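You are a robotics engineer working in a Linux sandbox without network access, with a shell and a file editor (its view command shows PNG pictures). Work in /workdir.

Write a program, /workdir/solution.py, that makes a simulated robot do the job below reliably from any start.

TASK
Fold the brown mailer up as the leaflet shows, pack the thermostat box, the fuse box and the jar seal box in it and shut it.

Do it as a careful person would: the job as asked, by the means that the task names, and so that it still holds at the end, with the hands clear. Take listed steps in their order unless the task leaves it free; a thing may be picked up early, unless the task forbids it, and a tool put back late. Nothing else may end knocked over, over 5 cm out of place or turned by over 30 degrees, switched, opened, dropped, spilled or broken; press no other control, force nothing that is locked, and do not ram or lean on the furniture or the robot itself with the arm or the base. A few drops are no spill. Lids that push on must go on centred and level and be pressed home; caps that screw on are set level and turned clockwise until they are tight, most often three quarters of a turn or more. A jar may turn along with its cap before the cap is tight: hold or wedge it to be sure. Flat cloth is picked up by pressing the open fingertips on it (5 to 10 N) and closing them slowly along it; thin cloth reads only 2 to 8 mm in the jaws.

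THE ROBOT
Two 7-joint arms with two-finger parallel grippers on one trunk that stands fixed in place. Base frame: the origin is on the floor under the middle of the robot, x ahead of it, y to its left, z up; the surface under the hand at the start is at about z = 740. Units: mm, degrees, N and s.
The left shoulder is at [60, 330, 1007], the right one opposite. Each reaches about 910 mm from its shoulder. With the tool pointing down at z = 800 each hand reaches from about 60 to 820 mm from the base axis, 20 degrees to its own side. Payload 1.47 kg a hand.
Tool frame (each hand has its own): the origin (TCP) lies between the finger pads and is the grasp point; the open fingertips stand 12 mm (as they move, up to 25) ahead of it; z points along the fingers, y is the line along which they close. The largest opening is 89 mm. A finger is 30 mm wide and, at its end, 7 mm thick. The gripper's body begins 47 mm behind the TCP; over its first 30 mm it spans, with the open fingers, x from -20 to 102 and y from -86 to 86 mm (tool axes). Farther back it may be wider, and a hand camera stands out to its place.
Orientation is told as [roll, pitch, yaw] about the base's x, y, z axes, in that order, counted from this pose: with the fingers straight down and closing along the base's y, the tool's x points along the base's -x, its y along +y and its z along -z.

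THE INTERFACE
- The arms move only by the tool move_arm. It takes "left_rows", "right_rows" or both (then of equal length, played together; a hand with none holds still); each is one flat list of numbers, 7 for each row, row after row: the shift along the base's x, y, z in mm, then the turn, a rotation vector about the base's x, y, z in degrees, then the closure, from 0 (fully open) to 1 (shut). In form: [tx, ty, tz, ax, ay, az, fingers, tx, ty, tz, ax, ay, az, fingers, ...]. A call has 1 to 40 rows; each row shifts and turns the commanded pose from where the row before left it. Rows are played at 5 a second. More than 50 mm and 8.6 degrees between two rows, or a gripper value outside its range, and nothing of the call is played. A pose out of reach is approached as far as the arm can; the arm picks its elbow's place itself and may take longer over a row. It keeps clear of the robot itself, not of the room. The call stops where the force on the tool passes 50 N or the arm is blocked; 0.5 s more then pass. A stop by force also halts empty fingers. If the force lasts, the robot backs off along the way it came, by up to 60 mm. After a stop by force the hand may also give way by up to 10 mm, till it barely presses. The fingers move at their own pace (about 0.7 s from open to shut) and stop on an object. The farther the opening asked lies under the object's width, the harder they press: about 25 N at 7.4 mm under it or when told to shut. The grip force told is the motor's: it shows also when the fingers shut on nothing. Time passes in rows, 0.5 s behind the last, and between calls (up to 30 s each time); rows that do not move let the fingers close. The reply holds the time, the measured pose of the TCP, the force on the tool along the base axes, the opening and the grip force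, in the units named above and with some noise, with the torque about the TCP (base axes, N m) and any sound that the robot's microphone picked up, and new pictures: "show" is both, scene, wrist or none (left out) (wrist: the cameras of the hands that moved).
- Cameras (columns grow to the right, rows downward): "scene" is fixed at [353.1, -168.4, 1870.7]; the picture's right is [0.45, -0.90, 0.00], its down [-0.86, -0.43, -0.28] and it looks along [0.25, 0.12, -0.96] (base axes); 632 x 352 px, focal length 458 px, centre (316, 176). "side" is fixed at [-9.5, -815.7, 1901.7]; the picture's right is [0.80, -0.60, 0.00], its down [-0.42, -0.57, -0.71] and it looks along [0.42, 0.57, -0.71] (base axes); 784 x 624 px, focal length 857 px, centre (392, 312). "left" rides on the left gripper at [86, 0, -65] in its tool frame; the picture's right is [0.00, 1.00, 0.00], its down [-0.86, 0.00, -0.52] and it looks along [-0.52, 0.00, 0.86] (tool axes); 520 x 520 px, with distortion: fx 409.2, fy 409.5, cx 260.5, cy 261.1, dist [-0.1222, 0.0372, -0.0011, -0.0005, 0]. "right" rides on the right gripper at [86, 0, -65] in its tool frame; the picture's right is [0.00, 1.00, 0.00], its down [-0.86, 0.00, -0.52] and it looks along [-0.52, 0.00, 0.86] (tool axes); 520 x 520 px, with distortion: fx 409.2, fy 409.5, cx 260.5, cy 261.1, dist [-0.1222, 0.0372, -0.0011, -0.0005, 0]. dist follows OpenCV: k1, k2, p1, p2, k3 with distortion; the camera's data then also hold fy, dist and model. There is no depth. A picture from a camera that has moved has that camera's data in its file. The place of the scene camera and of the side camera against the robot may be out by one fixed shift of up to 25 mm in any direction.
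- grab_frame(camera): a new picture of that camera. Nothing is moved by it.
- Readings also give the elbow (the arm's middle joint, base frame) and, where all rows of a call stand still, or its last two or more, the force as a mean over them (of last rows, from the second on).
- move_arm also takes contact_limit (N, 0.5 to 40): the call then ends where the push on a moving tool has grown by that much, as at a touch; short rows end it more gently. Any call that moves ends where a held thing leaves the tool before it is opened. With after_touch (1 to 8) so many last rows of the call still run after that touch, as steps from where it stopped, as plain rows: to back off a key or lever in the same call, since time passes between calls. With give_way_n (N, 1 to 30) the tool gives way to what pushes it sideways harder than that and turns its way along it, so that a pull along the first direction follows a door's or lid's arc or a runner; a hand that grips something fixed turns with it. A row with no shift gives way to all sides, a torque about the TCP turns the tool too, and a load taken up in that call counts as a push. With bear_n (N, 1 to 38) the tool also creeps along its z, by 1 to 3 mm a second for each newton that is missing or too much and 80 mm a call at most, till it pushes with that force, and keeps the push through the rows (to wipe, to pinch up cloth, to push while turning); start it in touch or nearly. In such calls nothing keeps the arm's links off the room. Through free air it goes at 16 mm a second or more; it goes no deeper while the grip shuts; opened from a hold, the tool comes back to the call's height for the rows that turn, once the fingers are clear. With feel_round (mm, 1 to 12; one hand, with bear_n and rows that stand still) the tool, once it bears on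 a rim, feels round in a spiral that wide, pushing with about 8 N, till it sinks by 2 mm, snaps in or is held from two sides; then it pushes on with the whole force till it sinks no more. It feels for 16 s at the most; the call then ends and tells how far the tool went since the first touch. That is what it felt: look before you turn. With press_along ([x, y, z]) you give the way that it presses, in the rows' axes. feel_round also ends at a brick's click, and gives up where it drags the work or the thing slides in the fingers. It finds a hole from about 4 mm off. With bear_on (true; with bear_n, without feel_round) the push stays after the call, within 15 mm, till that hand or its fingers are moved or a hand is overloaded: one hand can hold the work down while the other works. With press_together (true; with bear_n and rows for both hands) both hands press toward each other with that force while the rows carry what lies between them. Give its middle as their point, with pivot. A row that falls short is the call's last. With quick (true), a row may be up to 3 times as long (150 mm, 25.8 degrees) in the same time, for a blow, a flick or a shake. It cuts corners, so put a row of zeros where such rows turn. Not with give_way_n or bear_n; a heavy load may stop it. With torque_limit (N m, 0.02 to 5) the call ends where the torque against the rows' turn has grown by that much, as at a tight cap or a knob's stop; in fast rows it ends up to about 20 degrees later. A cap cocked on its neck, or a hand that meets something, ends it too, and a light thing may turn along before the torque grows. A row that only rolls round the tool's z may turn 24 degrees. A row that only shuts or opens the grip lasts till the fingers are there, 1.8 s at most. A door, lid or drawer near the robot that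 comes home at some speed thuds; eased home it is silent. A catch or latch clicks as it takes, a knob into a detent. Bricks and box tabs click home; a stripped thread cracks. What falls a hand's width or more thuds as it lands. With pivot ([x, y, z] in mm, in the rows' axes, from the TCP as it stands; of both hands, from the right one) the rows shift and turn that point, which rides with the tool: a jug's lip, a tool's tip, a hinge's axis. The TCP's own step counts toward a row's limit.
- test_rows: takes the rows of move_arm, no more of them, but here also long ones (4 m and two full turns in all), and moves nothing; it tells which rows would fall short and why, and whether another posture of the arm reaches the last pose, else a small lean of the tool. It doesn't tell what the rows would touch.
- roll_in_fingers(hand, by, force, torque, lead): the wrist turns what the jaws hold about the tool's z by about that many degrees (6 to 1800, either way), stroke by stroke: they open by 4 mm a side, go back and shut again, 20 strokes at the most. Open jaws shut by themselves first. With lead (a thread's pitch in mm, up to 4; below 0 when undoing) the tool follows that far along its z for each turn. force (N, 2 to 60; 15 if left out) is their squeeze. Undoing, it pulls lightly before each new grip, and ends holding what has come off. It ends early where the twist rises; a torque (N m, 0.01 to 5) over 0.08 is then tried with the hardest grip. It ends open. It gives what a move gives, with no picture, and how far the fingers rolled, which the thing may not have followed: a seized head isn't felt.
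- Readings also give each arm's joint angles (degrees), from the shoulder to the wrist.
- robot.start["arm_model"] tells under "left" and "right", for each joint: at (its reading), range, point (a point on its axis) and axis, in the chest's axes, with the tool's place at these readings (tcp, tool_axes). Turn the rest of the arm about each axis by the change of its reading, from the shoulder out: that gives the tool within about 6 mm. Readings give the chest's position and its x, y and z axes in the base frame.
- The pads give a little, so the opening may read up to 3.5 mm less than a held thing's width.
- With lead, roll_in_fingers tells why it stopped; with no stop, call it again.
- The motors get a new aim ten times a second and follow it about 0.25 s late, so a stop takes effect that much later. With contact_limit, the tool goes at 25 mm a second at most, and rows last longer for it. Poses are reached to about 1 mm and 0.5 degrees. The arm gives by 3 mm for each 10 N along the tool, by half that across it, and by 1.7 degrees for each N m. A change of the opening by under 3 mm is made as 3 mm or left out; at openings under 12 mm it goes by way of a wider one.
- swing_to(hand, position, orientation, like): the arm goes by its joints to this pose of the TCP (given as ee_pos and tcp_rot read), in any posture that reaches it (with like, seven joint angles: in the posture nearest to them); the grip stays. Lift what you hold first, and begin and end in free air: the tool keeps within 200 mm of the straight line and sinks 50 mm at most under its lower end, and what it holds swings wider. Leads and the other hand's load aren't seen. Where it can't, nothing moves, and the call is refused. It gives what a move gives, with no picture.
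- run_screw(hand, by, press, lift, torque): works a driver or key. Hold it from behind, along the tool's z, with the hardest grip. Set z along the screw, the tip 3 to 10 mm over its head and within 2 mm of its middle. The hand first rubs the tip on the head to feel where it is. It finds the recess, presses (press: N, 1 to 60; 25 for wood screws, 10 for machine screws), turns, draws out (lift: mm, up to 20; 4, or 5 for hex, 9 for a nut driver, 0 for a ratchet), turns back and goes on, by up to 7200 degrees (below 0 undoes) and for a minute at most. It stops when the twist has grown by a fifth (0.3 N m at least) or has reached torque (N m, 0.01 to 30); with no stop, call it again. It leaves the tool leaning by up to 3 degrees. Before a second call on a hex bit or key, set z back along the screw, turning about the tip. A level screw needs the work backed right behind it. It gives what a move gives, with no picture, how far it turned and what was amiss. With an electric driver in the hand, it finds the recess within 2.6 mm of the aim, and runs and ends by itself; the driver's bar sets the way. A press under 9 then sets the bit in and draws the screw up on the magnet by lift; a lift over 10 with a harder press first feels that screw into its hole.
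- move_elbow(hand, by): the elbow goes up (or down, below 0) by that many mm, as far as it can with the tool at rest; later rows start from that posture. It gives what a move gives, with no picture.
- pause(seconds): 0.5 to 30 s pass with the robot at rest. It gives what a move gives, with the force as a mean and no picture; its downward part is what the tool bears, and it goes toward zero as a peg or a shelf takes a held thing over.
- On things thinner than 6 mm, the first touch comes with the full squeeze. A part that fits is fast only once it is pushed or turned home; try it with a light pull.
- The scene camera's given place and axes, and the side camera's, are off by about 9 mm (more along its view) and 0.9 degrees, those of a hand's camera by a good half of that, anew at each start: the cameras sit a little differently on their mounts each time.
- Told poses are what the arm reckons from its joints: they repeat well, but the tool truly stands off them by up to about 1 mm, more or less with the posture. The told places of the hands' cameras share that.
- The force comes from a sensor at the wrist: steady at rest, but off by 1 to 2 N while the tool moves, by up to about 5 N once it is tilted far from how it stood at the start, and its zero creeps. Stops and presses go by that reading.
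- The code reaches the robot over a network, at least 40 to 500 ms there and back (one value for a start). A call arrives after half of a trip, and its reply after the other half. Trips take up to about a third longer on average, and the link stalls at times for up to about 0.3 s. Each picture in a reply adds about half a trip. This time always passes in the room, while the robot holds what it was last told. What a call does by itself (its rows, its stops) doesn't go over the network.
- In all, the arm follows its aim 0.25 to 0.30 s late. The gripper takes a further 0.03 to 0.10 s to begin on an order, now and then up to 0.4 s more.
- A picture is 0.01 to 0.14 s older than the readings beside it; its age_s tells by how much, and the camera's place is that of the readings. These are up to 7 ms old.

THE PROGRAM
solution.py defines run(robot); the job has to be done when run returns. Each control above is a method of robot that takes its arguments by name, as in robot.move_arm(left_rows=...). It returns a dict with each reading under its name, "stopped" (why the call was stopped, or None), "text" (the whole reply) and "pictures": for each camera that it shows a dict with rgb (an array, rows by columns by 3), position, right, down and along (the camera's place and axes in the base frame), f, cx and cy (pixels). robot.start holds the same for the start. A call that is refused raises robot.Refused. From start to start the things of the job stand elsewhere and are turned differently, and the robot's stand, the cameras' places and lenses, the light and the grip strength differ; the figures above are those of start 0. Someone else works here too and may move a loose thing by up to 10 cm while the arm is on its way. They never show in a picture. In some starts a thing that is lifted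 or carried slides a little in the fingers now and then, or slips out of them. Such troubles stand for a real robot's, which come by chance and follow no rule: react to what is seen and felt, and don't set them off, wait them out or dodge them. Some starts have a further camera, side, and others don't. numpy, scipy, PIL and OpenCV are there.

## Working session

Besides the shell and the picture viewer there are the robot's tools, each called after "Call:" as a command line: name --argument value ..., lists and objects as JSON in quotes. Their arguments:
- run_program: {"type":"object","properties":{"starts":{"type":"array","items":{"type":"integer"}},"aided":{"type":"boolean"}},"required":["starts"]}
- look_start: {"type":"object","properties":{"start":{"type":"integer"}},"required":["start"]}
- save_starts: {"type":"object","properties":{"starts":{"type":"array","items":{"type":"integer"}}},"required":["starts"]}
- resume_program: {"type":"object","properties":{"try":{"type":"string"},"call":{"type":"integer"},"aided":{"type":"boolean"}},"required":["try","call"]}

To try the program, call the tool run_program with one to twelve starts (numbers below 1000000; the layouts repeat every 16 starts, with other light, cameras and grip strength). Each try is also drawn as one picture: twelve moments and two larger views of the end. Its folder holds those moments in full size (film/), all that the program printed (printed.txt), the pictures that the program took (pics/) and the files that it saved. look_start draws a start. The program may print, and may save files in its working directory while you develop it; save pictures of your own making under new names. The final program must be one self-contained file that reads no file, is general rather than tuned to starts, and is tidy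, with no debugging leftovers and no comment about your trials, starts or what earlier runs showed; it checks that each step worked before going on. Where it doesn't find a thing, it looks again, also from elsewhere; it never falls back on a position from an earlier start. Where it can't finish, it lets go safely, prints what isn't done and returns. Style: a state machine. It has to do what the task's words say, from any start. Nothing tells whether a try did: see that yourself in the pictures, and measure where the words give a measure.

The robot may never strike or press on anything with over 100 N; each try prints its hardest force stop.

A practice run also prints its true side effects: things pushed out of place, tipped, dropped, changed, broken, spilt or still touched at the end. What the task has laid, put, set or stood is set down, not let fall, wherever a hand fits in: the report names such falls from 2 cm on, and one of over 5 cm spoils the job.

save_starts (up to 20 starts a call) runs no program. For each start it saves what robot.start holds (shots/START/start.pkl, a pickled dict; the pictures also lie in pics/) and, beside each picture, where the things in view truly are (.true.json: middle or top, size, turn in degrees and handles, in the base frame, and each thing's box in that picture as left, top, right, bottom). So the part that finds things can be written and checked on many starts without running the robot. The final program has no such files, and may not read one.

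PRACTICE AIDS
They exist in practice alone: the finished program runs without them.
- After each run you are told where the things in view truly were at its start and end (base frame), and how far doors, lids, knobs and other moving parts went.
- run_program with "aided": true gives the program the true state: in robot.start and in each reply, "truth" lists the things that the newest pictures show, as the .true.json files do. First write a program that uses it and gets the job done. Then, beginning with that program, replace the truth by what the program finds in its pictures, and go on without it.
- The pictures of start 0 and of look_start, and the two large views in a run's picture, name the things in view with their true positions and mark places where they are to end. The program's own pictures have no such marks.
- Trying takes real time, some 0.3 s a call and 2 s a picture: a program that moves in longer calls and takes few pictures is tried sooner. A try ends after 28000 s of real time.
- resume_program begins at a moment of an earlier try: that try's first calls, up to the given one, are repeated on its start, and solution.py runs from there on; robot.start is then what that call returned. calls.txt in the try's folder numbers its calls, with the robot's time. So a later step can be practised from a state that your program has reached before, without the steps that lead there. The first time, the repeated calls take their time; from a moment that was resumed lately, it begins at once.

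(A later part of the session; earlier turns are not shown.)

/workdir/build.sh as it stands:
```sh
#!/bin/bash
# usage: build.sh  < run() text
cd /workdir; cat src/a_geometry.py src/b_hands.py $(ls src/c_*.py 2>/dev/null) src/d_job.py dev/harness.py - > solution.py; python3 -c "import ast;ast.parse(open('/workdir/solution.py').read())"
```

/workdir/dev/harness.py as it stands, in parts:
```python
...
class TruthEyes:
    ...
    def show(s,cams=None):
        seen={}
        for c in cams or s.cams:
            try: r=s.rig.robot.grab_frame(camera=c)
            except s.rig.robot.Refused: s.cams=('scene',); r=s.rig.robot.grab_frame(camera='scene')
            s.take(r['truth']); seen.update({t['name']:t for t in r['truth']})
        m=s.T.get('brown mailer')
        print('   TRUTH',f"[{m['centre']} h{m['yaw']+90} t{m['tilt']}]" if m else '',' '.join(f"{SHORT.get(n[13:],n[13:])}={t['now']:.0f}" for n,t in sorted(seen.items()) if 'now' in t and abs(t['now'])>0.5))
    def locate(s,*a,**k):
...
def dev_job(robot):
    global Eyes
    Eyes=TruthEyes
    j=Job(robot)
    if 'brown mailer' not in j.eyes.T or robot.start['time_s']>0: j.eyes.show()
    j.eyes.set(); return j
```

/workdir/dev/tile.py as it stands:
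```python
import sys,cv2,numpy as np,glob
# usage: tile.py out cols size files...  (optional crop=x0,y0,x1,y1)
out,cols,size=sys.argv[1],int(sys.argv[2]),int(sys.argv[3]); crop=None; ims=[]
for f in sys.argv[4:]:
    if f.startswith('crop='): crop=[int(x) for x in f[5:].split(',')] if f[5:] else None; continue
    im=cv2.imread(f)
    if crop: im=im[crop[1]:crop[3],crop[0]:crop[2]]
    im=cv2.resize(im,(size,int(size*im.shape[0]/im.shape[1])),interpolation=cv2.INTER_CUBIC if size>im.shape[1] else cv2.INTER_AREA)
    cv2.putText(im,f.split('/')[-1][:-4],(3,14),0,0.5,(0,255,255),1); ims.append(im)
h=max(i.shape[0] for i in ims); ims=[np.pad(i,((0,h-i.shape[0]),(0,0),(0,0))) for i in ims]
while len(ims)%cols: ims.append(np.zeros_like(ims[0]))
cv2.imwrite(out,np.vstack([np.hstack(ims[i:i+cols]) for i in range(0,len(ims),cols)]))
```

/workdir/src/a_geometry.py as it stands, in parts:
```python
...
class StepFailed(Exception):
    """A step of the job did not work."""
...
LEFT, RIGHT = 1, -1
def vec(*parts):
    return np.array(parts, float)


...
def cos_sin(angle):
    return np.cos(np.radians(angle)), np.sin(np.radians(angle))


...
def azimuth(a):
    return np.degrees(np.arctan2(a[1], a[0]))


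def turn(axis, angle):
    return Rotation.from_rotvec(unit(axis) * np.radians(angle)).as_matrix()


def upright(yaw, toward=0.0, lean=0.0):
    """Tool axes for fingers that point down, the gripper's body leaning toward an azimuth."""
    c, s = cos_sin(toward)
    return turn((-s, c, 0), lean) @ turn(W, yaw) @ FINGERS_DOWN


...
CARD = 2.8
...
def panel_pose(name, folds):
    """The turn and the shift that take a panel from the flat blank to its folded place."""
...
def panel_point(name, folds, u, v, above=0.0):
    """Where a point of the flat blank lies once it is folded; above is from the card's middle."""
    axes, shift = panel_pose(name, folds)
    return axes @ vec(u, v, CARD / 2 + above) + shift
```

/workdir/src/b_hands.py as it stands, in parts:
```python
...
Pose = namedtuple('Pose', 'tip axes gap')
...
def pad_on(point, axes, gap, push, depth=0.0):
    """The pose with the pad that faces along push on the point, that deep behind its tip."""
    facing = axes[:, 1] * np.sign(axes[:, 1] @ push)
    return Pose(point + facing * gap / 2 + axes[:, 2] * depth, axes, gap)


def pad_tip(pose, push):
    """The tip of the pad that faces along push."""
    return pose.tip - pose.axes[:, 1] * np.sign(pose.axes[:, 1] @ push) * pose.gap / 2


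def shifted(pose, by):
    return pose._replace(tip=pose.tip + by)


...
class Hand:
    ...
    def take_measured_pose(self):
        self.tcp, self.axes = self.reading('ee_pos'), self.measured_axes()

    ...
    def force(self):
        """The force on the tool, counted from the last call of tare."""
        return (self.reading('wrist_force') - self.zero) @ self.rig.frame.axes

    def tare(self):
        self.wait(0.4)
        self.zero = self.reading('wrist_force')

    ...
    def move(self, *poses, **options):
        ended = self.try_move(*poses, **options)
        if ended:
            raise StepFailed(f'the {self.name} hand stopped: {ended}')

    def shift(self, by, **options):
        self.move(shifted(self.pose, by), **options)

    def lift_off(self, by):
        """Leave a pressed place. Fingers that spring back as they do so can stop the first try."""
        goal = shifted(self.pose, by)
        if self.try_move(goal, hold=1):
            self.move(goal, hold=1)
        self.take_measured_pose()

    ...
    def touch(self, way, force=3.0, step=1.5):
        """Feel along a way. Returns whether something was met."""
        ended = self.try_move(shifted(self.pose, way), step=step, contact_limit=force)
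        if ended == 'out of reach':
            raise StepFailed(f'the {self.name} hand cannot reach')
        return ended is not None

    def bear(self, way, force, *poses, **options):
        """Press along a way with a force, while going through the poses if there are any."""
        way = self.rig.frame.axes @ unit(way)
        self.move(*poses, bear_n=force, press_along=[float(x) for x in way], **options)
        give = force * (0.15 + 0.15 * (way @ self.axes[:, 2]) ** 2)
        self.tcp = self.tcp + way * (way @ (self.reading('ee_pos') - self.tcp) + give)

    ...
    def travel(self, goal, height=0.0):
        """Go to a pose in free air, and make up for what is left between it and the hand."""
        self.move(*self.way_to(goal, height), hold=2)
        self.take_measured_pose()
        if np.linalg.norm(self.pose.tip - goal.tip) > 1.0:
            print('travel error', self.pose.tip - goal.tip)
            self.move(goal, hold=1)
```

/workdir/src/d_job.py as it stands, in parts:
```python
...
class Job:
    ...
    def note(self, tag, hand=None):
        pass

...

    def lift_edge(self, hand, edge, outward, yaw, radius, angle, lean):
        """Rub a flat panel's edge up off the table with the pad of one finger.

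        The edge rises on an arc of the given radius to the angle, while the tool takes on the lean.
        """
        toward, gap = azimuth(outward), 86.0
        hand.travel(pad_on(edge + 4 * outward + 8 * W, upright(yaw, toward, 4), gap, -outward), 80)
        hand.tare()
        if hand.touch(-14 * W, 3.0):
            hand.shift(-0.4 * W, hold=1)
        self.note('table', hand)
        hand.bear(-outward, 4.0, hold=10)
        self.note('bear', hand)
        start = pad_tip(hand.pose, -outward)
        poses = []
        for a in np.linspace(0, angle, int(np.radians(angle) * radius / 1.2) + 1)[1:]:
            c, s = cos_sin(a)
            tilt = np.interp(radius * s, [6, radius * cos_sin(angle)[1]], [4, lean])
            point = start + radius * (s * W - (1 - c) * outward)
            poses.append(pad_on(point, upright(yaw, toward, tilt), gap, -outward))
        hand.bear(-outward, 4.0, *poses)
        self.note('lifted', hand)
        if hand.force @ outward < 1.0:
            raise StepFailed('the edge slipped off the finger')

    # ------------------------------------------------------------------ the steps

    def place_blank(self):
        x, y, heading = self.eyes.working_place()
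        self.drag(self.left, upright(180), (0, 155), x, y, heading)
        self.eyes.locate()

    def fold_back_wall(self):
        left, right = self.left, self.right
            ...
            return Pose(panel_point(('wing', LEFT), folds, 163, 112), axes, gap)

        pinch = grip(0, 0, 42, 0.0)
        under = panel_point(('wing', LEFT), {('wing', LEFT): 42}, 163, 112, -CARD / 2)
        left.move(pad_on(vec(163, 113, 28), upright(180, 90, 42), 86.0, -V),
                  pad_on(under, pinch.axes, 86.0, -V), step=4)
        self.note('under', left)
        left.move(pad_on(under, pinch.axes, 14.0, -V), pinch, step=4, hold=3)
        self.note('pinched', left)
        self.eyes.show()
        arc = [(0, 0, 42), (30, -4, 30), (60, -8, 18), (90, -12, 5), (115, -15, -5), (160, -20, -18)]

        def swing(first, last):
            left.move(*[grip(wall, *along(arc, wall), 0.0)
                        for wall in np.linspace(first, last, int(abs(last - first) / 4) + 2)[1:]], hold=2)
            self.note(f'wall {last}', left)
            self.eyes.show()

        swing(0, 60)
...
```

Call:
resume_program --try "015_start0" --call 12 --aided true

```text
start 0: the program crashed; ended at 58 s after 8 calls; force stops 0; side effects: parcel is still touched; picture: runs/018_start0/film.png
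truly, at the start (base frame, mm): brown mailer middle [551.0, 137.0, 741.0], turned -112.0 degrees; thermostat box middle [724.0, -325.0, 758.0], turned -130.0 degrees; brown mailer inside top [555.0, 135.0, 743.0], turned -112.0 degrees; fuse box middle [663.0, -273.0, 758.0], turned -130.0 degrees; jar seal box middle [602.0, -222.0, 758.0], turned -130.0 degrees; brown mailer front wall middle [480.0, 166.0, 741.0], turned to 0.0 degrees (shut 90.0, open 0.0); brown mailer right front ear middle [438.0, 63.0, 741.0], turned to -0.0 degrees (shut 90.0, open 0.0); brown mailer left front ear middle [523.0, 268.0, 741.0], turned to -0.0 degrees (shut 90.0, open 0.0); brown mailer right outer wall middle [505.0, 23.0, 741.0], turned to -0.0 degrees (shut 90.0, open 0.0); brown mailer right wall top middle [493.0, -7.0, 741.0], turned to -0.0 degrees (shut 90.0, open 0.0); brown mailer left outer wall middle [598.0, 250.0, 741.0], turned to -0.0 degrees (shut 90.0, open 0.0); brown mailer back wall middle [624.0, 107.0, 741.0], turned to -0.0 degrees (shut 90.0, open 0.0); brown mailer right inner wall middle [481.0, -36.0, 741.0], turned to -0.0 degrees (shut 90.0, open 0.0); brown mailer left wall top middle [610.0, 280.0, 741.0], turned to -0.0 degrees (shut 90.0, open 0.0); brown mailer right back ear middle [580.0, 5.0, 741.0], turned to 0.0 degrees (shut 90.0, open 0.0); brown mailer left back ear middle [664.0, 210.0, 741.0], turned to 0.0 degrees (shut 90.0, open 0.0)
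truly, at the end (base frame, mm): brown mailer middle [564.0, 200.0, 741.0], turned -77.0 degrees; thermostat box middle [724.0, -325.0, 758.0], turned -130.0 degrees; brown mailer inside top [568.0, 201.0, 743.0], turned -77.0 degrees; fuse box middle [663.0, -273.0, 758.0], turned -130.0 degrees; jar seal box middle [602.0, -222.0, 758.0], turned -130.0 degrees; brown mailer left lid wing middle [690.0, 336.0, 742.0], turned to -0.4 degrees (shut 90.0, open 0.0); brown mailer front wall middle [488.0, 182.0, 742.0], turned to 0.0 degrees (shut 90.0, open 0.0); brown mailer back wall middle [640.0, 218.0, 742.0], turned to 0.1 degrees (shut 90.0, open 0.0); brown mailer lid middle [714.0, 236.0, 742.0], turned to 0.2 degrees (shut 90.0, open 0.0); brown mailer tuck flap middle [785.0, 252.0, 742.0], turned to 0.0 degrees (shut 90.0, open 0.0); brown mailer left back ear middle [612.0, 326.0, 742.0], turned to 0.0 degrees (shut 90.0, open 0.0); brown mailer right outer wall middle [592.0, 81.0, 742.0], turned to 0.1 degrees (shut 90.0, open 0.0); brown mailer left outer wall middle [535.0, 319.0, 742.0], turned to 0.0 degrees (shut 90.0, open 0.0); brown mailer right front ear middle [515.0, 74.0, 742.0], turned to 0.0 degrees (shut 90.0, open 0.0); brown mailer right back ear middle [664.0, 109.0, 742.0], turned to 0.0 degrees (shut 90.0, open 0.0); brown mailer left front ear middle [463.0, 290.0, 742.0], turned to 0.0 degrees (shut 90.0, open 0.0)
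truly, parts that move: brown mailer front wall turns from 90 (shut) to 0 (open) degrees: 0 at the start, 0 to 0 on the way, 0 at the end; brown mailer right front ear turns from 90 (shut) to 0 (open) degrees: -0 at the start, -0 to -0 on the way, 0 at the end; brown mailer left front ear turns from 90 (shut) to 0 (open) degrees: -0 at the start, -0 to -0 on the way, 0 at the end; brown mailer right outer wall turns from 90 (shut) to 0 (open) degrees: -0 at the start, -0 to 0.1 on the way, 0.1 at the end; brown mailer right wall top turns from 90 (shut) to 0 (open) degrees: -0 at the start, -0 to -0 on the way, 0 at the end; brown mailer left outer wall turns from 90 (shut) to 0 (open) degrees: -0 at the start, -0 to -0 on the way, 0 at the end; brown mailer back wall turns from 90 (shut) to 0 (open) degrees: -0 at the start, -0 to 0.1 on the way, 0.1 at the end; brown mailer right inner wall turns from 90 (shut) to 0 (open) degrees: -0 at the start, -0 to -0 on the way, -0 at the end
   TRUTH [[563.0, 200.0, 741.0] h14.0 t0] 
table t=49 l tip [164.4  93.6   3.6] F [0.5 0.1 2.5] gap 86.6 
bear t=51 l tip [164.4  87.1   3.2] F [1.1 4.5 2.1] gap 87.8 
lifted t=57 l tip [165.1  55.6  50.9] F [ 0.6 -0.4  0.3] gap 86.3 
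Traceback (most recent call last):
  File "solution.py", line 485, in run
    j=dev_job(robot); j.pin=lambda *a,**k:None; j.fold_back_wall()
                                                ~~~~~~~~~~~~~~~~^^
  File "solution.py", line 408, in fold_back_wall
    self.lift_edge(left, vec(164, 132.5, 0), V, 180, 51.5, 35, 30)
    ~~~~~~~~~~~~~~^^^^^^^^^^^^^^^^^^^^^^^^^^^^^^^^^^^^^^^^^^^^^^^^
  File "solution.py", line 395, in lift_edge
    raise StepFailed('the edge slipped off the finger')
<run_path>.StepFailed: the edge slipped off the finger
```

```bash
cd /workdir; ./build.sh <<'EOF'
def run(robot):
    j=dev_job(robot); h=j.left; out=V; edge=vec(164,132.5,0); gap=86; radius=51.5
    for fb in (4,):
        R=upright(180,90,4)
        h.travel(pad_on(edge+4*out+7*W,R,gap,-out),15)
        h.touch(-14*W,3.0); h.shift(-0.4*W,hold=1)
        h.bear(-out,fb,hold=10); print('bear',pad_tip(h.measured,-out)[1:],h.force[1:])
        for a in range(0,60,6):
            f=lambda a:radius*(cos_sin(a)[1]*W+cos_sin(a)[0]*out)
            c,s=cs=cos_sin(a+3)
            h.bear(-(c*out+s*W),fb,shifted(h.pose,f(a+6)-f(a)),step=1.0); print(a+6,pad_tip(h.measured,-out)[1:],h.force[1:])
            if h.force@(c*out+s*W)<1: break
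        j.eyes.show(('left',))
        h.shift(vec(0,25,10),hold=1); h.take_measured_pose()
    j.eyes.show(('left',))
EOF
```

```text
(no output)
```

Call:
resume_program --try "015_start0" --call 12 --aided true

```text
start 0: the program ran to its end; ended at 55 s after 11 calls; force stops 0; side effects: parcel is still touched; picture: runs/019_start0/film.png
truly, at the start (base frame, mm): brown mailer middle [551.0, 137.0, 741.0], turned -112.0 degrees; thermostat box middle [724.0, -325.0, 758.0], turned -130.0 degrees; brown mailer inside top [555.0, 135.0, 743.0], turned -112.0 degrees; fuse box middle [663.0, -273.0, 758.0], turned -130.0 degrees; jar seal box middle [602.0, -222.0, 758.0], turned -130.0 degrees; brown mailer front wall middle [480.0, 166.0, 741.0], turned to 0.0 degrees (shut 90.0, open 0.0); brown mailer right front ear middle [438.0, 63.0, 741.0], turned to -0.0 degrees (shut 90.0, open 0.0); brown mailer left front ear middle [523.0, 268.0, 741.0], turned to -0.0 degrees (shut 90.0, open 0.0); brown mailer right outer wall middle [505.0, 23.0, 741.0], turned to -0.0 degrees (shut 90.0, open 0.0); brown mailer right wall top middle [493.0, -7.0, 741.0], turned to -0.0 degrees (shut 90.0, open 0.0); brown mailer left outer wall middle [598.0, 250.0, 741.0], turned to -0.0 degrees (shut 90.0, open 0.0); brown mailer back wall middle [624.0, 107.0, 741.0], turned to -0.0 degrees (shut 90.0, open 0.0); brown mailer right inner wall middle [481.0, -36.0, 741.0], turned to -0.0 degrees (shut 90.0, open 0.0); brown mailer left wall top middle [610.0, 280.0, 741.0], turned to -0.0 degrees (shut 90.0, open 0.0); brown mailer right back ear middle [580.0, 5.0, 741.0], turned to 0.0 degrees (shut 90.0, open 0.0); brown mailer left back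 ear middle [664.0, 210.0, 741.0], turned to 0.0 degrees (shut 90.0, open 0.0)
truly, at the end (base frame, mm): brown mailer middle [564.0, 200.0, 741.0], turned -76.0 degrees; thermostat box middle [724.0, -325.0, 758.0], turned -130.0 degrees; brown mailer inside top [567.0, 201.0, 743.0], turned -76.0 degrees; fuse box middle [663.0, -273.0, 758.0], turned -130.0 degrees; jar seal box middle [602.0, -222.0, 758.0], turned -130.0 degrees; brown mailer left lid wing middle [690.0, 336.0, 742.0], turned to -0.6 degrees (shut 90.0, open 0.0); brown mailer front wall middle [488.0, 182.0, 742.0], turned to 0.0 degrees (shut 90.0, open 0.0); brown mailer back wall middle [640.0, 218.0, 742.0], turned to 0.2 degrees (shut 90.0, open 0.0); brown mailer left back ear middle [612.0, 326.0, 742.0], turned to 0.0 degrees (shut 90.0, open 0.0); brown mailer lid middle [714.0, 236.0, 742.0], turned to 0.1 degrees (shut 90.0, open 0.0); brown mailer right outer wall middle [592.0, 81.0, 742.0], turned to 0.1 degrees (shut 90.0, open 0.0); brown mailer left outer wall middle [535.0, 319.0, 742.0], turned to 0.0 degrees (shut 90.0, open 0.0); brown mailer tuck flap middle [784.0, 253.0, 743.0], turned to 0.0 degrees (shut 90.0, open 0.0); brown mailer right front ear middle [515.0, 74.0, 742.0], turned to 0.0 degrees (shut 90.0, open 0.0); brown mailer right back ear middle [664.0, 110.0, 742.0], turned to 0.0 degrees (shut 90.0, open 0.0); brown mailer left front ear middle [463.0, 290.0, 742.0], turned to 0.0 degrees (shut 90.0, open 0.0)
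truly, parts that move: brown mailer front wall turns from 90 (shut) to 0 (open) degrees: 0 at the start, 0 to 0 on the way, 0 at the end; brown mailer right front ear turns from 90 (shut) to 0 (open) degrees: -0 at the start, -0 to -0 on the way, 0 at the end; brown mailer left front ear turns from 90 (shut) to 0 (open) degrees: -0 at the start, -0 to -0 on the way, 0 at the end; brown mailer right outer wall turns from 90 (shut) to 0 (open) degrees: -0 at the start, -0 to 0.1 on the way, 0.1 at the end; brown mailer right wall top turns from 90 (shut) to 0 (open) degrees: -0 at the start, -0 to -0 on the way, 0 at the end; brown mailer left outer wall turns from 90 (shut) to 0 (open) degrees: -0 at the start, -0 to -0 on the way, 0 at the end; brown mailer back wall turns from 90 (shut) to 0 (open) degrees: -0 at the start, -0 to 0.5 on the way, 0.2 at the end; brown mailer right inner wall turns from 90 (shut) to 0 (open) degrees: -0 at the start, -0 to -0 on the way, -0 at the end
   TRUTH [[563.0, 200.0, 741.0] h14.0 t0] 
bear [130.    0.8] [4.2 0.6]
6 [128.9   5.1] [ 3.9 -0.4]
12 [128.4  10.8] [ 4.2 -0.4]
18 [121.3  16.2] [-0.2 -0.3]
   TRUTH [[564.0, 200.0, 741.0] h14.0 t0] wL=-1
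   TRUTH [[564.0, 200.0, 741.0] h14.0 t0] wL=-1
```

```bash
cd /workdir; sed -i "s/if 'now' in t and abs(t\['now'\])>0.5/if 'now' in t and abs(t['now'])>0.3/" dev/harness.py; ./build.sh <<'EOF'
def run(robot):
    j=dev_job(robot); h=j.left; out=V; edge=vec(164,132.5,0); gap=86; radius=51.5
    for fb in (4,):
        R=upright(180,90,4)
        h.travel(pad_on(edge+4*out+7*W,R,gap,-out),15)
        h.touch(-14*W,3.0); h.shift(-0.4*W,hold=1)
        h.bear(-out,fb,hold=10); print('bear',pad_tip(h.measured,-out)[1:],h.force[1:])
        for a in range(0,30,3):
            f=lambda a:radius*(cos_sin(a)[1]*W+cos_sin(a)[0]*out)
            c,s=cs=cos_sin(a+1.5)
            h.bear(-(c*out+s*W),fb,shifted(h.pose,f(a+3)-f(a)),step=1.0); print(a+3,pad_tip(h.measured,-out)[1:],h.force[1:])
            j.eyes.show(('left',))
            if h.force@(c*out+s*W)<1: break
        h.shift(vec(0,25,10),hold=1); h.take_measured_pose()
EOF
```

```text
(no output)
```

Call:
resume_program --try "015_start0" --call 12 --aided true

```text
start 0: the program ran to its end; ended at 60 s after 18 calls; force stops 0; side effects: parcel is still touched; picture: runs/020_start0/film.png
truly, at the start (base frame, mm): brown mailer middle [551.0, 137.0, 741.0], turned -112.0 degrees; thermostat box middle [724.0, -325.0, 758.0], turned -130.0 degrees; brown mailer inside top [555.0, 135.0, 743.0], turned -112.0 degrees; fuse box middle [663.0, -273.0, 758.0], turned -130.0 degrees; jar seal box middle [602.0, -222.0, 758.0], turned -130.0 degrees; brown mailer front wall middle [480.0, 166.0, 741.0], turned to 0.0 degrees (shut 90.0, open 0.0); brown mailer right front ear middle [438.0, 63.0, 741.0], turned to -0.0 degrees (shut 90.0, open 0.0); brown mailer left front ear middle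 [523.0, 268.0, 741.0], turned to -0.0 degrees (shut 90.0, open 0.0); brown mailer right outer wall middle [505.0, 23.0, 741.0], turned to -0.0 degrees (shut 90.0, open 0.0); brown mailer right wall top middle [493.0, -7.0, 741.0], turned to -0.0 degrees (shut 90.0, open 0.0); brown mailer left outer wall middle [598.0, 250.0, 741.0], turned to -0.0 degrees (shut 90.0, open 0.0); brown mailer back wall middle [624.0, 107.0, 741.0], turned to -0.0 degrees (shut 90.0, open 0.0); brown mailer right inner wall middle [481.0, -36.0, 741.0], turned to -0.0 degrees (shut 90.0, open 0.0); brown mailer left wall top middle [610.0, 280.0, 741.0], turned to -0.0 degrees (shut 90.0, open 0.0); brown mailer right back ear middle [580.0, 5.0, 741.0], turned to 0.0 degrees (shut 90.0, open 0.0); brown mailer left back ear middle [664.0, 210.0, 741.0], turned to 0.0 degrees (shut 90.0, open 0.0)
truly, at the end (base frame, mm): brown mailer middle [563.0, 200.0, 741.0], turned -76.0 degrees; thermostat box middle [724.0, -325.0, 758.0], turned -130.0 degrees; brown mailer inside top [567.0, 201.0, 743.0], turned -76.0 degrees; fuse box middle [663.0, -273.0, 758.0], turned -130.0 degrees; jar seal box middle [602.0, -222.0, 758.0], turned -130.0 degrees; brown mailer left lid wing middle [689.0, 337.0, 742.0], turned to -0.5 degrees (shut 90.0, open 0.0); brown mailer front wall middle [488.0, 182.0, 742.0], turned to 0.0 degrees (shut 90.0, open 0.0); brown mailer back wall middle [639.0, 219.0, 742.0], turned to 0.1 degrees (shut 90.0, open 0.0); brown mailer left back ear middle [611.0, 326.0, 742.0], turned to 0.0 degrees (shut 90.0, open 0.0); brown mailer lid middle [714.0, 237.0, 742.0], turned to 0.3 degrees (shut 90.0, open 0.0); brown mailer right outer wall middle [592.0,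 81.0, 742.0], turned to 0.1 degrees (shut 90.0, open 0.0); brown mailer left outer wall middle [534.0, 319.0, 742.0], turned to 0.0 degrees (shut 90.0, open 0.0); brown mailer tuck flap middle [784.0, 254.0, 742.0], turned to 0.0 degrees (shut 90.0, open 0.0); brown mailer right front ear middle [515.0, 74.0, 742.0], turned to 0.0 degrees (shut 90.0, open 0.0); brown mailer right back ear middle [664.0, 110.0, 742.0], turned to 0.0 degrees (shut 90.0, open 0.0); brown mailer left front ear middle [463.0, 290.0, 742.0], turned to 0.0 degrees (shut 90.0, open 0.0)
truly, parts that move: brown mailer front wall turns from 90 (shut) to 0 (open) degrees: 0 at the start, 0 to 0 on the way, 0 at the end; brown mailer right front ear turns from 90 (shut) to 0 (open) degrees: -0 at the start, -0 to -0 on the way, 0 at the end; brown mailer left front ear turns from 90 (shut) to 0 (open) degrees: -0 at the start, -0 to -0 on the way, 0 at the end; brown mailer right outer wall turns from 90 (shut) to 0 (open) degrees: -0 at the start, -0 to 0.1 on the way, 0.1 at the end; brown mailer right wall top turns from 90 (shut) to 0 (open) degrees: -0 at the start, -0 to -0 on the way, 0 at the end; brown mailer left outer wall turns from 90 (shut) to 0 (open) degrees: -0 at the start, -0 to -0 on the way, 0 at the end; brown mailer back wall turns from 90 (shut) to 0 (open) degrees: -0 at the start, -0 to 0.8 on the way, 0.1 at the end; brown mailer right inner wall turns from 90 (shut) to 0 (open) degrees: -0 at the start, -0 to -0 on the way, -0 at the end
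   TRUTH [[563.0, 200.0, 741.0] h14.0 t0] 
bear [130.    0.8] [4.2 0.6]
3 [129.1   3. ] [4. 0.]
   TRUTH [[563.0, 200.0, 741.0] h14.0 t0] wL=3
6 [129.1   4.9] [ 3.8 -0.1]
   TRUTH [[563.0, 200.0, 741.0] h14.0 t0] wL=5
9 [128.7   8.1] [ 4.  -0.4]
   TRUTH [[563.0, 200.0, 741.0] h14.0 t0] wL=8
12 [128.6  11. ] [ 4.1 -0.6]
   TRUTH [[563.0, 200.0, 741.0] h14.0 t0] B=0 wL=11
15 [127.7  13.3] [ 4.7 -0.2]
   TRUTH [[563.0, 200.0, 741.0] h14.0 t0] B=1 wL=13
18 [123.8  15.9] [0.1 0.2]
   TRUTH [[563.0, 200.0, 741.0] h14.0 t0] wL=-0
```

```bash
cd /workdir; ./build.sh <<'EOF'
def run(robot):
    j=dev_job(robot); h=j.left; out=V; edge=vec(164,132.5,0); gap=86; radius=51.5
    f=lambda a:radius*(cos_sin(a)[1]*W+(cos_sin(a)[0]-1)*out)
    R=upright(180,90,4)
    h.travel(pad_on(edge+4*out+7*W,R,gap,-out),15)
    h.touch(-14*W,3.0); h.shift(-0.4*W,hold=1)
    h.bear(-out,4,hold=10); print('bear',pad_tip(h.measured,-out)[1:],h.force[1:])
    prev=0
    for a,roll,lean in ((8,0,4),(9,12,4),(11,25,4),(13,25,15),(16,25,25),(22,25,35),(30,25,42),(36,10,46),(40,0,48)):
        p=pad_tip(h.pose,-out)+f(a)-f(prev); prev=a
        h.bear(-out,3 if lean<30 else 2,pad_on(p,turn(U,-lean)@turn(V,-roll)@upright(180),gap,-out),step=1.5); print(a,roll,lean,pad_tip(h.measured,-out)[1:],h.force[1:])
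        j.eyes.show(('left',))
        if j.eyes.folds['wing',1]<2: break
EOF
```

```text
(no output)
```

Call:
resume_program --try "015_start0" --call 12 --aided true

```text
start 0: the program ran to its end; ended at 51 s after 9 calls; force stops 0; side effects: parcel is still touched; picture: runs/021_start0/film.png
truly, at the start (base frame, mm): brown mailer middle [551.0, 137.0, 741.0], turned -112.0 degrees; thermostat box middle [724.0, -325.0, 758.0], turned -130.0 degrees; brown mailer inside top [555.0, 135.0, 743.0], turned -112.0 degrees; fuse box middle [663.0, -273.0, 758.0], turned -130.0 degrees; jar seal box middle [602.0, -222.0, 758.0], turned -130.0 degrees; brown mailer front wall middle [480.0, 166.0, 741.0], turned to 0.0 degrees (shut 90.0, open 0.0); brown mailer right front ear middle [438.0, 63.0, 741.0], turned to -0.0 degrees (shut 90.0, open 0.0); brown mailer left front ear middle [523.0, 268.0, 741.0], turned to -0.0 degrees (shut 90.0, open 0.0); brown mailer right outer wall middle [505.0, 23.0, 741.0], turned to -0.0 degrees (shut 90.0, open 0.0); brown mailer right wall top middle [493.0, -7.0, 741.0], turned to -0.0 degrees (shut 90.0, open 0.0); brown mailer left outer wall middle [598.0, 250.0, 741.0], turned to -0.0 degrees (shut 90.0, open 0.0); brown mailer back wall middle [624.0, 107.0, 741.0], turned to -0.0 degrees (shut 90.0, open 0.0); brown mailer right inner wall middle [481.0, -36.0, 741.0], turned to -0.0 degrees (shut 90.0, open 0.0); brown mailer left wall top middle [610.0, 280.0, 741.0], turned to -0.0 degrees (shut 90.0, open 0.0); brown mailer right back ear middle [580.0, 5.0, 741.0], turned to 0.0 degrees (shut 90.0, open 0.0); brown mailer left back ear middle [664.0, 210.0, 741.0], turned to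 0.0 degrees (shut 90.0, open 0.0)
truly, at the end (base frame, mm): brown mailer middle [563.0, 200.0, 741.0], turned -76.0 degrees; thermostat box middle [724.0, -325.0, 758.0], turned -130.0 degrees; brown mailer inside top [567.0, 201.0, 743.0], turned -76.0 degrees; fuse box middle [663.0, -273.0, 758.0], turned -130.0 degrees; jar seal box middle [602.0, -222.0, 758.0], turned -130.0 degrees; brown mailer left lid wing middle [689.0, 337.0, 742.0], turned to 0.9 degrees (shut 90.0, open 0.0); brown mailer front wall middle [488.0, 182.0, 742.0], turned to 0.0 degrees (shut 90.0, open 0.0); brown mailer back wall middle [639.0, 219.0, 742.0], turned to 0.0 degrees (shut 90.0, open 0.0); brown mailer left back ear middle [612.0, 326.0, 742.0], turned to 0.0 degrees (shut 90.0, open 0.0); brown mailer lid middle [714.0, 237.0, 742.0], turned to 0.0 degrees (shut 90.0, open 0.0); brown mailer tuck flap middle [784.0, 254.0, 742.0], turned to 0.0 degrees (shut 90.0, open 0.0); brown mailer right outer wall middle [592.0, 81.0, 742.0], turned to 0.1 degrees (shut 90.0, open 0.0); brown mailer left outer wall middle [535.0, 319.0, 742.0], turned to 0.0 degrees (shut 90.0, open 0.0); brown mailer right front ear middle [515.0, 74.0, 742.0], turned to 0.0 degrees (shut 90.0, open 0.0); brown mailer right back ear middle [664.0, 110.0, 742.0], turned to 0.0 degrees (shut 90.0, open 0.0); brown mailer left front ear middle [463.0, 290.0, 742.0], turned to 0.0 degrees (shut 90.0, open 0.0)
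truly, parts that move: brown mailer front wall turns from 90 (shut) to 0 (open) degrees: 0 at the start, 0 to 0 on the way, 0 at the end; brown mailer right front ear turns from 90 (shut) to 0 (open) degrees: -0 at the start, -0 to -0 on the way, 0 at the end; brown mailer left front ear turns from 90 (shut) to 0 (open) degrees: -0 at the start, -0 to -0 on the way, 0 at the end; brown mailer right outer wall turns from 90 (shut) to 0 (open) degrees: -0 at the start, -0 to 0.1 on the way, 0.1 at the end; brown mailer right wall top turns from 90 (shut) to 0 (open) degrees: -0 at the start, -0 to -0 on the way, 0 at the end; brown mailer left outer wall turns from 90 (shut) to 0 (open) degrees: -0 at the start, -0 to -0 on the way, 0 at the end; brown mailer back wall turns from 90 (shut) to 0 (open) degrees: -0 at the start, -0 to 0.1 on the way, 0 at the end; brown mailer right inner wall turns from 90 (shut) to 0 (open) degrees: -0 at the start, -0 to -0 on the way, -0 at the end
   TRUTH [[563.0, 200.0, 741.0] h14.0 t0] 
bear [130.    0.8] [4.2 0.6]
8 0 4 [129.    6.9] [ 3.  -0.6]
   TRUTH [[563.0, 200.0, 741.0] h14.0 t0] wL=7
9 12 4 [127.5   8.4] [-0.6  0.1]
   TRUTH [[563.0, 200.0, 741.0] h14.0 t0] wL=1
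```

```bash
cd /workdir; ./build.sh <<'EOF'
def run(robot):
    j=dev_job(robot); h=j.left; out=V; edge=vec(164,132.5,0); gap=86; radius=51.5
    f=lambda a:radius*(cos_sin(a)[1]*W+(cos_sin(a)[0]-1)*out)
    for name,fb,plan in (('low',2.5,[(a,0,4) for a in range(4,41,4)]),('high',8,[(a,0,4) for a in range(4,41,4)]),
        ('roll',7,[(8,0,4),(9,8,4),(10,16,4),(11,24,4),(12,24,10),(14,24,16),(16,24,24),(20,24,32),(26,24,40)])):
        h.travel(pad_on(edge+4*out+7*W,upright(180,90,4),gap,-out),15)
        h.touch(-14*W,3.0); h.shift(-0.4*W,hold=1)
        h.bear(-out,4,hold=10); h.bear(-out,fb,hold=5); print(name,'bear',pad_tip(h.measured,-out)[1:],h.force[1:])
        prev=(0,0,4)
        for cur in plan:
            p=pad_tip(h.pose,-out)-f(prev[0]); ps=[]
            for a,roll,lean in np.linspace(prev,cur,6)[1:]: ps.append(pad_on(p+f(a),turn(U,-lean)@turn(V,-roll)@upright(180),gap,-out))
            prev=cur
            h.bear(-out,fb,*ps); print('  ',cur,pad_tip(h.measured,-out)[1:],h.force[1:])
            if h.force[1]<1: break
        j.eyes.show(('left',))
        h.shift(vec(0,25,10),hold=1); h.take_measured_pose()
        if j.eyes.folds['wing',1]>5: break
EOF
```

```text
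(no output)
```

Call:
resume_program --try "015_start0" --call 12 --aided true

```text
start 0: the program ran to its end; ended at 92 s after 31 calls; force stops 0; side effects: parcel is still touched; picture: runs/022_start0/film.png
truly, at the start (base frame, mm): brown mailer middle [551.0, 137.0, 741.0], turned -112.0 degrees; thermostat box middle [724.0, -325.0, 758.0], turned -130.0 degrees; brown mailer inside top [555.0, 135.0, 743.0], turned -112.0 degrees; fuse box middle [663.0, -273.0, 758.0], turned -130.0 degrees; jar seal box middle [602.0, -222.0, 758.0], turned -130.0 degrees; brown mailer front wall middle [480.0, 166.0, 741.0], turned to 0.0 degrees (shut 90.0, open 0.0); brown mailer right front ear middle [438.0, 63.0, 741.0], turned to -0.0 degrees (shut 90.0, open 0.0); brown mailer left front ear middle [523.0, 268.0, 741.0], turned to -0.0 degrees (shut 90.0, open 0.0); brown mailer right outer wall middle [505.0, 23.0, 741.0], turned to -0.0 degrees (shut 90.0, open 0.0); brown mailer right wall top middle [493.0, -7.0, 741.0], turned to -0.0 degrees (shut 90.0, open 0.0); brown mailer left outer wall middle [598.0, 250.0, 741.0], turned to -0.0 degrees (shut 90.0, open 0.0); brown mailer back wall middle [624.0, 107.0, 741.0], turned to -0.0 degrees (shut 90.0, open 0.0); brown mailer right inner wall middle [481.0, -36.0, 741.0], turned to -0.0 degrees (shut 90.0, open 0.0); brown mailer left wall top middle [610.0, 280.0, 741.0], turned to -0.0 degrees (shut 90.0, open 0.0); brown mailer right back ear middle [580.0, 5.0, 741.0], turned to 0.0 degrees (shut 90.0, open 0.0); brown mailer left back ear middle [664.0, 210.0, 741.0], turned to 0.0 degrees (shut 90.0, open 0.0)
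truly, at the end (base frame, mm): brown mailer middle [565.0, 199.0, 741.0], turned -77.0 degrees; thermostat box middle [724.0, -325.0, 758.0], turned -130.0 degrees; brown mailer inside top [569.0, 200.0, 743.0], turned -77.0 degrees; fuse box middle [663.0, -273.0, 758.0], turned -130.0 degrees; jar seal box middle [602.0, -222.0, 758.0], turned -130.0 degrees; brown mailer left lid wing middle [693.0, 332.0, 749.0], turned to 20.8 degrees (shut 90.0, open 0.0); brown mailer front wall middle [489.0, 182.0, 742.0], turned to 0.0 degrees (shut 90.0, open 0.0); brown mailer back wall middle [641.0, 216.0, 741.0], turned to -0.0 degrees (shut 90.0, open 0.0); brown mailer left back ear middle [615.0, 325.0, 742.0], turned to 0.0 degrees (shut 90.0, open 0.0); brown mailer lid middle [715.0, 233.0, 742.0], turned to 0.0 degrees (shut 90.0, open 0.0); brown mailer right outer wall middle [591.0, 80.0, 742.0], turned to 0.1 degrees (shut 90.0, open 0.0); brown mailer tuck flap middle [786.0, 249.0, 742.0], turned to 0.0 degrees (shut 90.0, open 0.0); brown mailer left outer wall middle [538.0, 319.0, 742.0], turned to 0.0 degrees (shut 90.0, open 0.0); brown mailer right front ear middle [514.0, 74.0, 742.0], turned to 0.0 degrees (shut 90.0, open 0.0); brown mailer right back ear middle [663.0, 108.0, 742.0], turned to 0.0 degrees (shut 90.0, open 0.0); brown mailer left front ear middle [466.0, 291.0, 742.0], turned to 0.0 degrees (shut 90.0, open 0.0)
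truly, parts that move: brown mailer front wall turns from 90 (shut) to 0 (open) degrees: 0 at the start, 0 to 0 on the way, 0 at the end; brown mailer right front ear turns from 90 (shut) to 0 (open) degrees: -0 at the start, -0 to -0 on the way, 0 at the end; brown mailer left front ear turns from 90 (shut) to 0 (open) degrees: -0 at the start, -0 to -0 on the way, 0 at the end; brown mailer right outer wall turns from 90 (shut) to 0 (open) degrees: -0 at the start, -0 to 0.1 on the way, 0.1 at the end; brown mailer right wall top turns from 90 (shut) to 0 (open) degrees: -0 at the start, -0 to -0 on the way, 0 at the end; brown mailer left outer wall turns from 90 (shut) to 0 (open) degrees: -0 at the start, -0 to -0 on the way, 0 at the end; brown mailer back wall turns from 90 (shut) to 0 (open) degrees: -0 at the start, -0 to 2.7 on the way, -0 at the end; brown mailer right inner wall turns from 90 (shut) to 0 (open) degrees: -0 at the start, -0 to -0 on the way, -0 at the end
   TRUTH [[563.0, 200.0, 741.0] h14.0 t0] 
low bear [130.1   0.9] [2.3 0.5]
   (4, 0, 4) [129.7   3.3] [ 2.4 -0.3]
   (8, 0, 4) [129.7   6.5] [ 2.2 -0.5]
   (12, 0, 4) [129.4  10.2] [ 2.4 -0.6]
   (16, 0, 4) [129.3  13.1] [ 2.4 -0.2]
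   (20, 0, 4) [128.5  17. ] [ 2.3 -0.5]
   (24, 0, 4) [122.   20.9] [-0.4 -0.1]
   TRUTH [[564.0, 200.0, 741.0] h14.0 t0] 
high bear [127.3   0.4] [6.9 2. ]
   (4, 0, 4) [126.4   2.8] [7.1 0.1]
   (8, 0, 4) [124.6   6.9] [7.6 0.3]
   (12, 0, 4) [123.8  10.9] [7.3 0.1]
   (16, 0, 4) [122.8  14.2] [7.7 1. ]
   (20, 0, 4) [121.   18.3] [7.6 1.4]
   (24, 0, 4) [119.4  21.9] [7.3 1.8]
   (28, 0, 4) [117.   25.4] [7.7 2.7]
   (32, 0, 4) [114.7  29.3] [7.2 3.5]
   (36, 0, 4) [112.   32.5] [7.1 4. ]
   (40, 0, 4) [108.3  36. ] [6.6 4.6]
   TRUTH [[565.0, 199.0, 741.0] h13.0 t0] wL=48
```

```bash
cd /workdir
python3 - <<'EOF'
p='src/d_job.py'; s=open(p).read()
a=s.index('    def lift_edge(');b=s.index('    # ------------------------------------------------------------------ the steps')
s=s[:a]+'''    def lift_edge(self, hand, edge, outward, yaw, radius, angle):
        """Rub a flat panel's edge up with the pad of one finger, on an arc, so that it creases."""
        axes, gap = upright(yaw, azimuth(outward), 4), 86.0
        hand.travel(pad_on(edge + 4 * outward + 8 * W, axes, gap, -outward), 80)
        hand.tare()
        if hand.touch(-14 * W, 3.0):
            hand.shift(-0.4 * W, hold=1)
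        self.note('table', hand)
        hand.bear(-outward, 4.0, hold=10)
        self.note('bear', hand)
        hand.bear(-outward, 7.0, hold=3)
        start = hand.pose
        arc = [cos_sin(a) for a in np.linspace(0, angle, int(np.radians(angle) * radius / 1.2))[1:]]
        hand.bear(-outward, 7.0, *[shifted(start, radius * (s * W - (1 - c) * outward)) for c, s in arc])
        self.note('lifted', hand)
        if hand.force @ outward < 3.0:
            raise StepFailed('the edge slipped off the finger')

'''+s[b:]
a=s.index('        self.lift_edge(left');b=s.index("        self.note('pinched'")
s=s[:a]+'''        self.lift_edge(left, vec(164, 132.5, 0), V, 180, 51.5, 42)
        left.lift_off(vec(0, 35, 5))
        self.eyes.show(('left',))

        def grip(wall, lid, wing, gap):
            folds = {'back': wall, 'lid': lid, ('wing', LEFT): wing}
            axes = panel_pose(('wing', LEFT), folds)[0] @ upright(180, 90, 90)
            return Pose(panel_point(('wing', LEFT), folds, 163, 110), axes, gap)

        pinch = grip(0, 0, 40, 0.0)
        under = panel_point(('wing', LEFT), {('wing', LEFT): 40}, 163, 110, -CARD / 2)
        left.travel(pad_on(vec(163, 142, 25), pinch.axes, 40.0, -V))
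        left.move(*[pad_on(point, pinch.axes, 40.0, -V) for point in (vec(163, 140, 8), vec(163, 114, 8), under)], step=6)
        self.note('under', left)
        left.move(pad_on(under, pinch.axes, 14.0, -V), pinch, step=4, hold=3)
'''+s[b:]
s=s.replace("arc = [(0, 0, 42),","arc = [(0, 0, 40),")
open(p,'w').write(s)
EOF
./build.sh <<'EOF'
def run(robot):
    j=dev_job(robot); j.pin=lambda *a,**k:None; j.fold_back_wall()
EOF
```

```text
(no output)
```

Call:
resume_program --try "015_start0" --call 12 --aided true

```text
start 0: the program crashed; ended at 60 s after 9 calls; force stops 0; side effects: parcel is still touched; picture: runs/023_start0/film.png
truly, at the start (base frame, mm): brown mailer middle [551.0, 137.0, 741.0], turned -112.0 degrees; thermostat box middle [724.0, -325.0, 758.0], turned -130.0 degrees; brown mailer inside top [555.0, 135.0, 743.0], turned -112.0 degrees; fuse box middle [663.0, -273.0, 758.0], turned -130.0 degrees; jar seal box middle [602.0, -222.0, 758.0], turned -130.0 degrees; brown mailer front wall middle [480.0, 166.0, 741.0], turned to 0.0 degrees (shut 90.0, open 0.0); brown mailer right front ear middle [438.0, 63.0, 741.0], turned to -0.0 degrees (shut 90.0, open 0.0); brown mailer left front ear middle [523.0, 268.0, 741.0], turned to -0.0 degrees (shut 90.0, open 0.0); brown mailer right outer wall middle [505.0, 23.0, 741.0], turned to -0.0 degrees (shut 90.0, open 0.0); brown mailer right wall top middle [493.0, -7.0, 741.0], turned to -0.0 degrees (shut 90.0, open 0.0); brown mailer left outer wall middle [598.0, 250.0, 741.0], turned to -0.0 degrees (shut 90.0, open 0.0); brown mailer back wall middle [624.0, 107.0, 741.0], turned to -0.0 degrees (shut 90.0, open 0.0); brown mailer right inner wall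 middle [481.0, -36.0, 741.0], turned to -0.0 degrees (shut 90.0, open 0.0); brown mailer left wall top middle [610.0, 280.0, 741.0], turned to -0.0 degrees (shut 90.0, open 0.0); brown mailer right back ear middle [580.0, 5.0, 741.0], turned to 0.0 degrees (shut 90.0, open 0.0); brown mailer left back ear middle [664.0, 210.0, 741.0], turned to 0.0 degrees (shut 90.0, open 0.0)
truly, at the end (base frame, mm): brown mailer middle [564.0, 200.0, 741.0], turned -77.0 degrees; thermostat box middle [724.0, -325.0, 758.0], turned -130.0 degrees; brown mailer inside top [568.0, 201.0, 743.0], turned -77.0 degrees; fuse box middle [663.0, -273.0, 758.0], turned -130.0 degrees; jar seal box middle [602.0, -222.0, 758.0], turned -130.0 degrees; brown mailer lid middle [714.0, 235.0, 742.0], turned to 0.2 degrees (shut 90.0, open 0.0); brown mailer front wall middle [488.0, 182.0, 742.0], turned to 0.0 degrees (shut 90.0, open 0.0); brown mailer back wall middle [640.0, 218.0, 741.0], turned to -0.0 degrees (shut 90.0, open 0.0); brown mailer tuck flap middle [785.0, 251.0, 742.0], turned to 0.0 degrees (shut 90.0, open 0.0); brown mailer left lid wing middle [691.0, 335.0, 743.0], turned to 2.6 degrees (shut 90.0, open 0.0); brown mailer right outer wall middle [592.0, 80.0, 742.0], turned to 0.1 degrees (shut 90.0, open 0.0); brown mailer left outer wall middle [536.0, 319.0, 742.0], turned to 0.0 degrees (shut 90.0, open 0.0); brown mailer left back ear middle [613.0, 325.0, 742.0], turned to 0.0 degrees (shut 90.0, open 0.0); brown mailer right front ear middle [515.0, 74.0, 742.0], turned to 0.0 degrees (shut 90.0, open 0.0); brown mailer right back ear middle [664.0, 109.0, 742.0], turned to 0.0 degrees (shut 90.0, open 0.0); brown mailer right lid wing middle [738.0, 134.0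, 742.0], turned to 0.0 degrees (shut 90.0, open 0.0)
truly, parts that move: brown mailer front wall turns from 90 (shut) to 0 (open) degrees: 0 at the start, 0 to 0 on the way, 0 at the end; brown mailer right front ear turns from 90 (shut) to 0 (open) degrees: -0 at the start, -0 to -0 on the way, 0 at the end; brown mailer left front ear turns from 90 (shut) to 0 (open) degrees: -0 at the start, -0 to -0 on the way, 0 at the end; brown mailer right outer wall turns from 90 (shut) to 0 (open) degrees: -0 at the start, -0 to 0.1 on the way, 0.1 at the end; brown mailer right wall top turns from 90 (shut) to 0 (open) degrees: -0 at the start, -0 to -0 on the way, 0 at the end; brown mailer left outer wall turns from 90 (shut) to 0 (open) degrees: -0 at the start, -0 to -0 on the way, 0 at the end; brown mailer back wall turns from 90 (shut) to 0 (open) degrees: -0 at the start, -0 to -0 on the way, -0 at the end; brown mailer right inner wall turns from 90 (shut) to 0 (open) degrees: -0 at the start, -0 to -0 on the way, -0 at the end
   TRUTH [[563.0, 200.0, 741.0] h14.0 t0] 
table t=49 l tip [164.4  93.9   3.5] F [ 0.1 -0.3  2.5] gap 86.6 
bear t=51 l tip [164.8  86.8   3. ] F [0.7 4.1 2.1] gap 87.8 
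lifted t=60 l tip [164.7  23.1  36.7] F [-0.6  0.1  0. ] gap 86.3 
Traceback (most recent call last):
  File "solution.py", line 479, in run
    j=dev_job(robot); j.pin=lambda *a,**k:None; j.fold_back_wall()
                                                ~~~~~~~~~~~~~~~~^^
  File "solution.py", line 401, in fold_back_wall
    self.lift_edge(left, vec(164, 132.5, 0), V, 180, 51.5, 42)
    ~~~~~~~~~~~~~~^^^^^^^^^^^^^^^^^^^^^^^^^^^^^^^^^^^^^^^^^^^^
  File "solution.py", line 388, in lift_edge
    raise StepFailed('the edge slipped off the finger')
<run_path>.StepFailed: the edge slipped off the finger
```

```bash
cd /workdir; ls runs/020_start0/pics/*left.png; python3 dev/tile.py v/a.png 3 420 $(ls runs/020_start0/pics/*left.png | tail -6 | sed -n '1p;5p;6p')
```

```text
runs/020_start0/pics/027_left.png
runs/020_start0/pics/029_left.png
runs/020_start0/pics/031_left.png
runs/020_start0/pics/034_left.png
runs/020_start0/pics/036_left.png
runs/020_start0/pics/038_left.png
```

View /workdir/v/a.png

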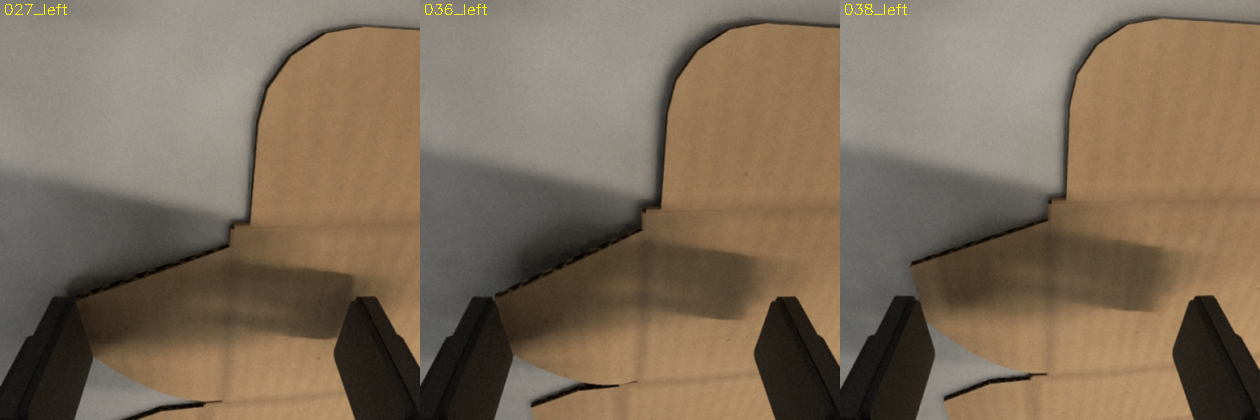

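```bash
cd /workdir; ./build.sh <<'EOF'
def run(robot):
    j=dev_job(robot); h=j.left; out=V; edge=vec(164,132.5,0); radius=51.5
    f=lambda a:radius*(cos_sin(a)[1]*W+(cos_sin(a)[0]-1)*out)
    def P(p,lean):
        R=upright(180,90,lean); return Pose(p+6.5*R[:,1]*np.sign(R[:,1]@out),R,0.0)
    def lead(q): return q.tip-6.5*q.axes[:,1]*np.sign(q.axes[:,1]@out)
    for name,fb,k,l0 in (('const',5,0,0),('flush',5,1,-2)):
        h.travel(P(edge+4*out+7*W,l0),15)
        h.touch(-14*W,3.0); h.shift(-0.4*W,hold=1)
        h.bear(-out,4,hold=10); h.bear(-out,fb,hold=3); print(name,'bear',lead(h.measured)[1:],h.force[1:])
        for a1 in range(6,43,6):
            p=lead(h.pose)-f(a1-6)
            h.bear(-out,fb,*[P(p+f(a),l0-k*a) for a in np.linspace(a1-6,a1,6)[1:]]); print('  ',a1,lead(h.measured)[1:],h.force[1:])
            if h.force[1]<1: break
        j.eyes.show(('left',))
        h.shift(vec(0,30,10),hold=1); h.take_measured_pose()
        j.eyes.show(('left',))
        if j.eyes.folds['wing',1]>5: break
EOF
```

```text
(no output)
```

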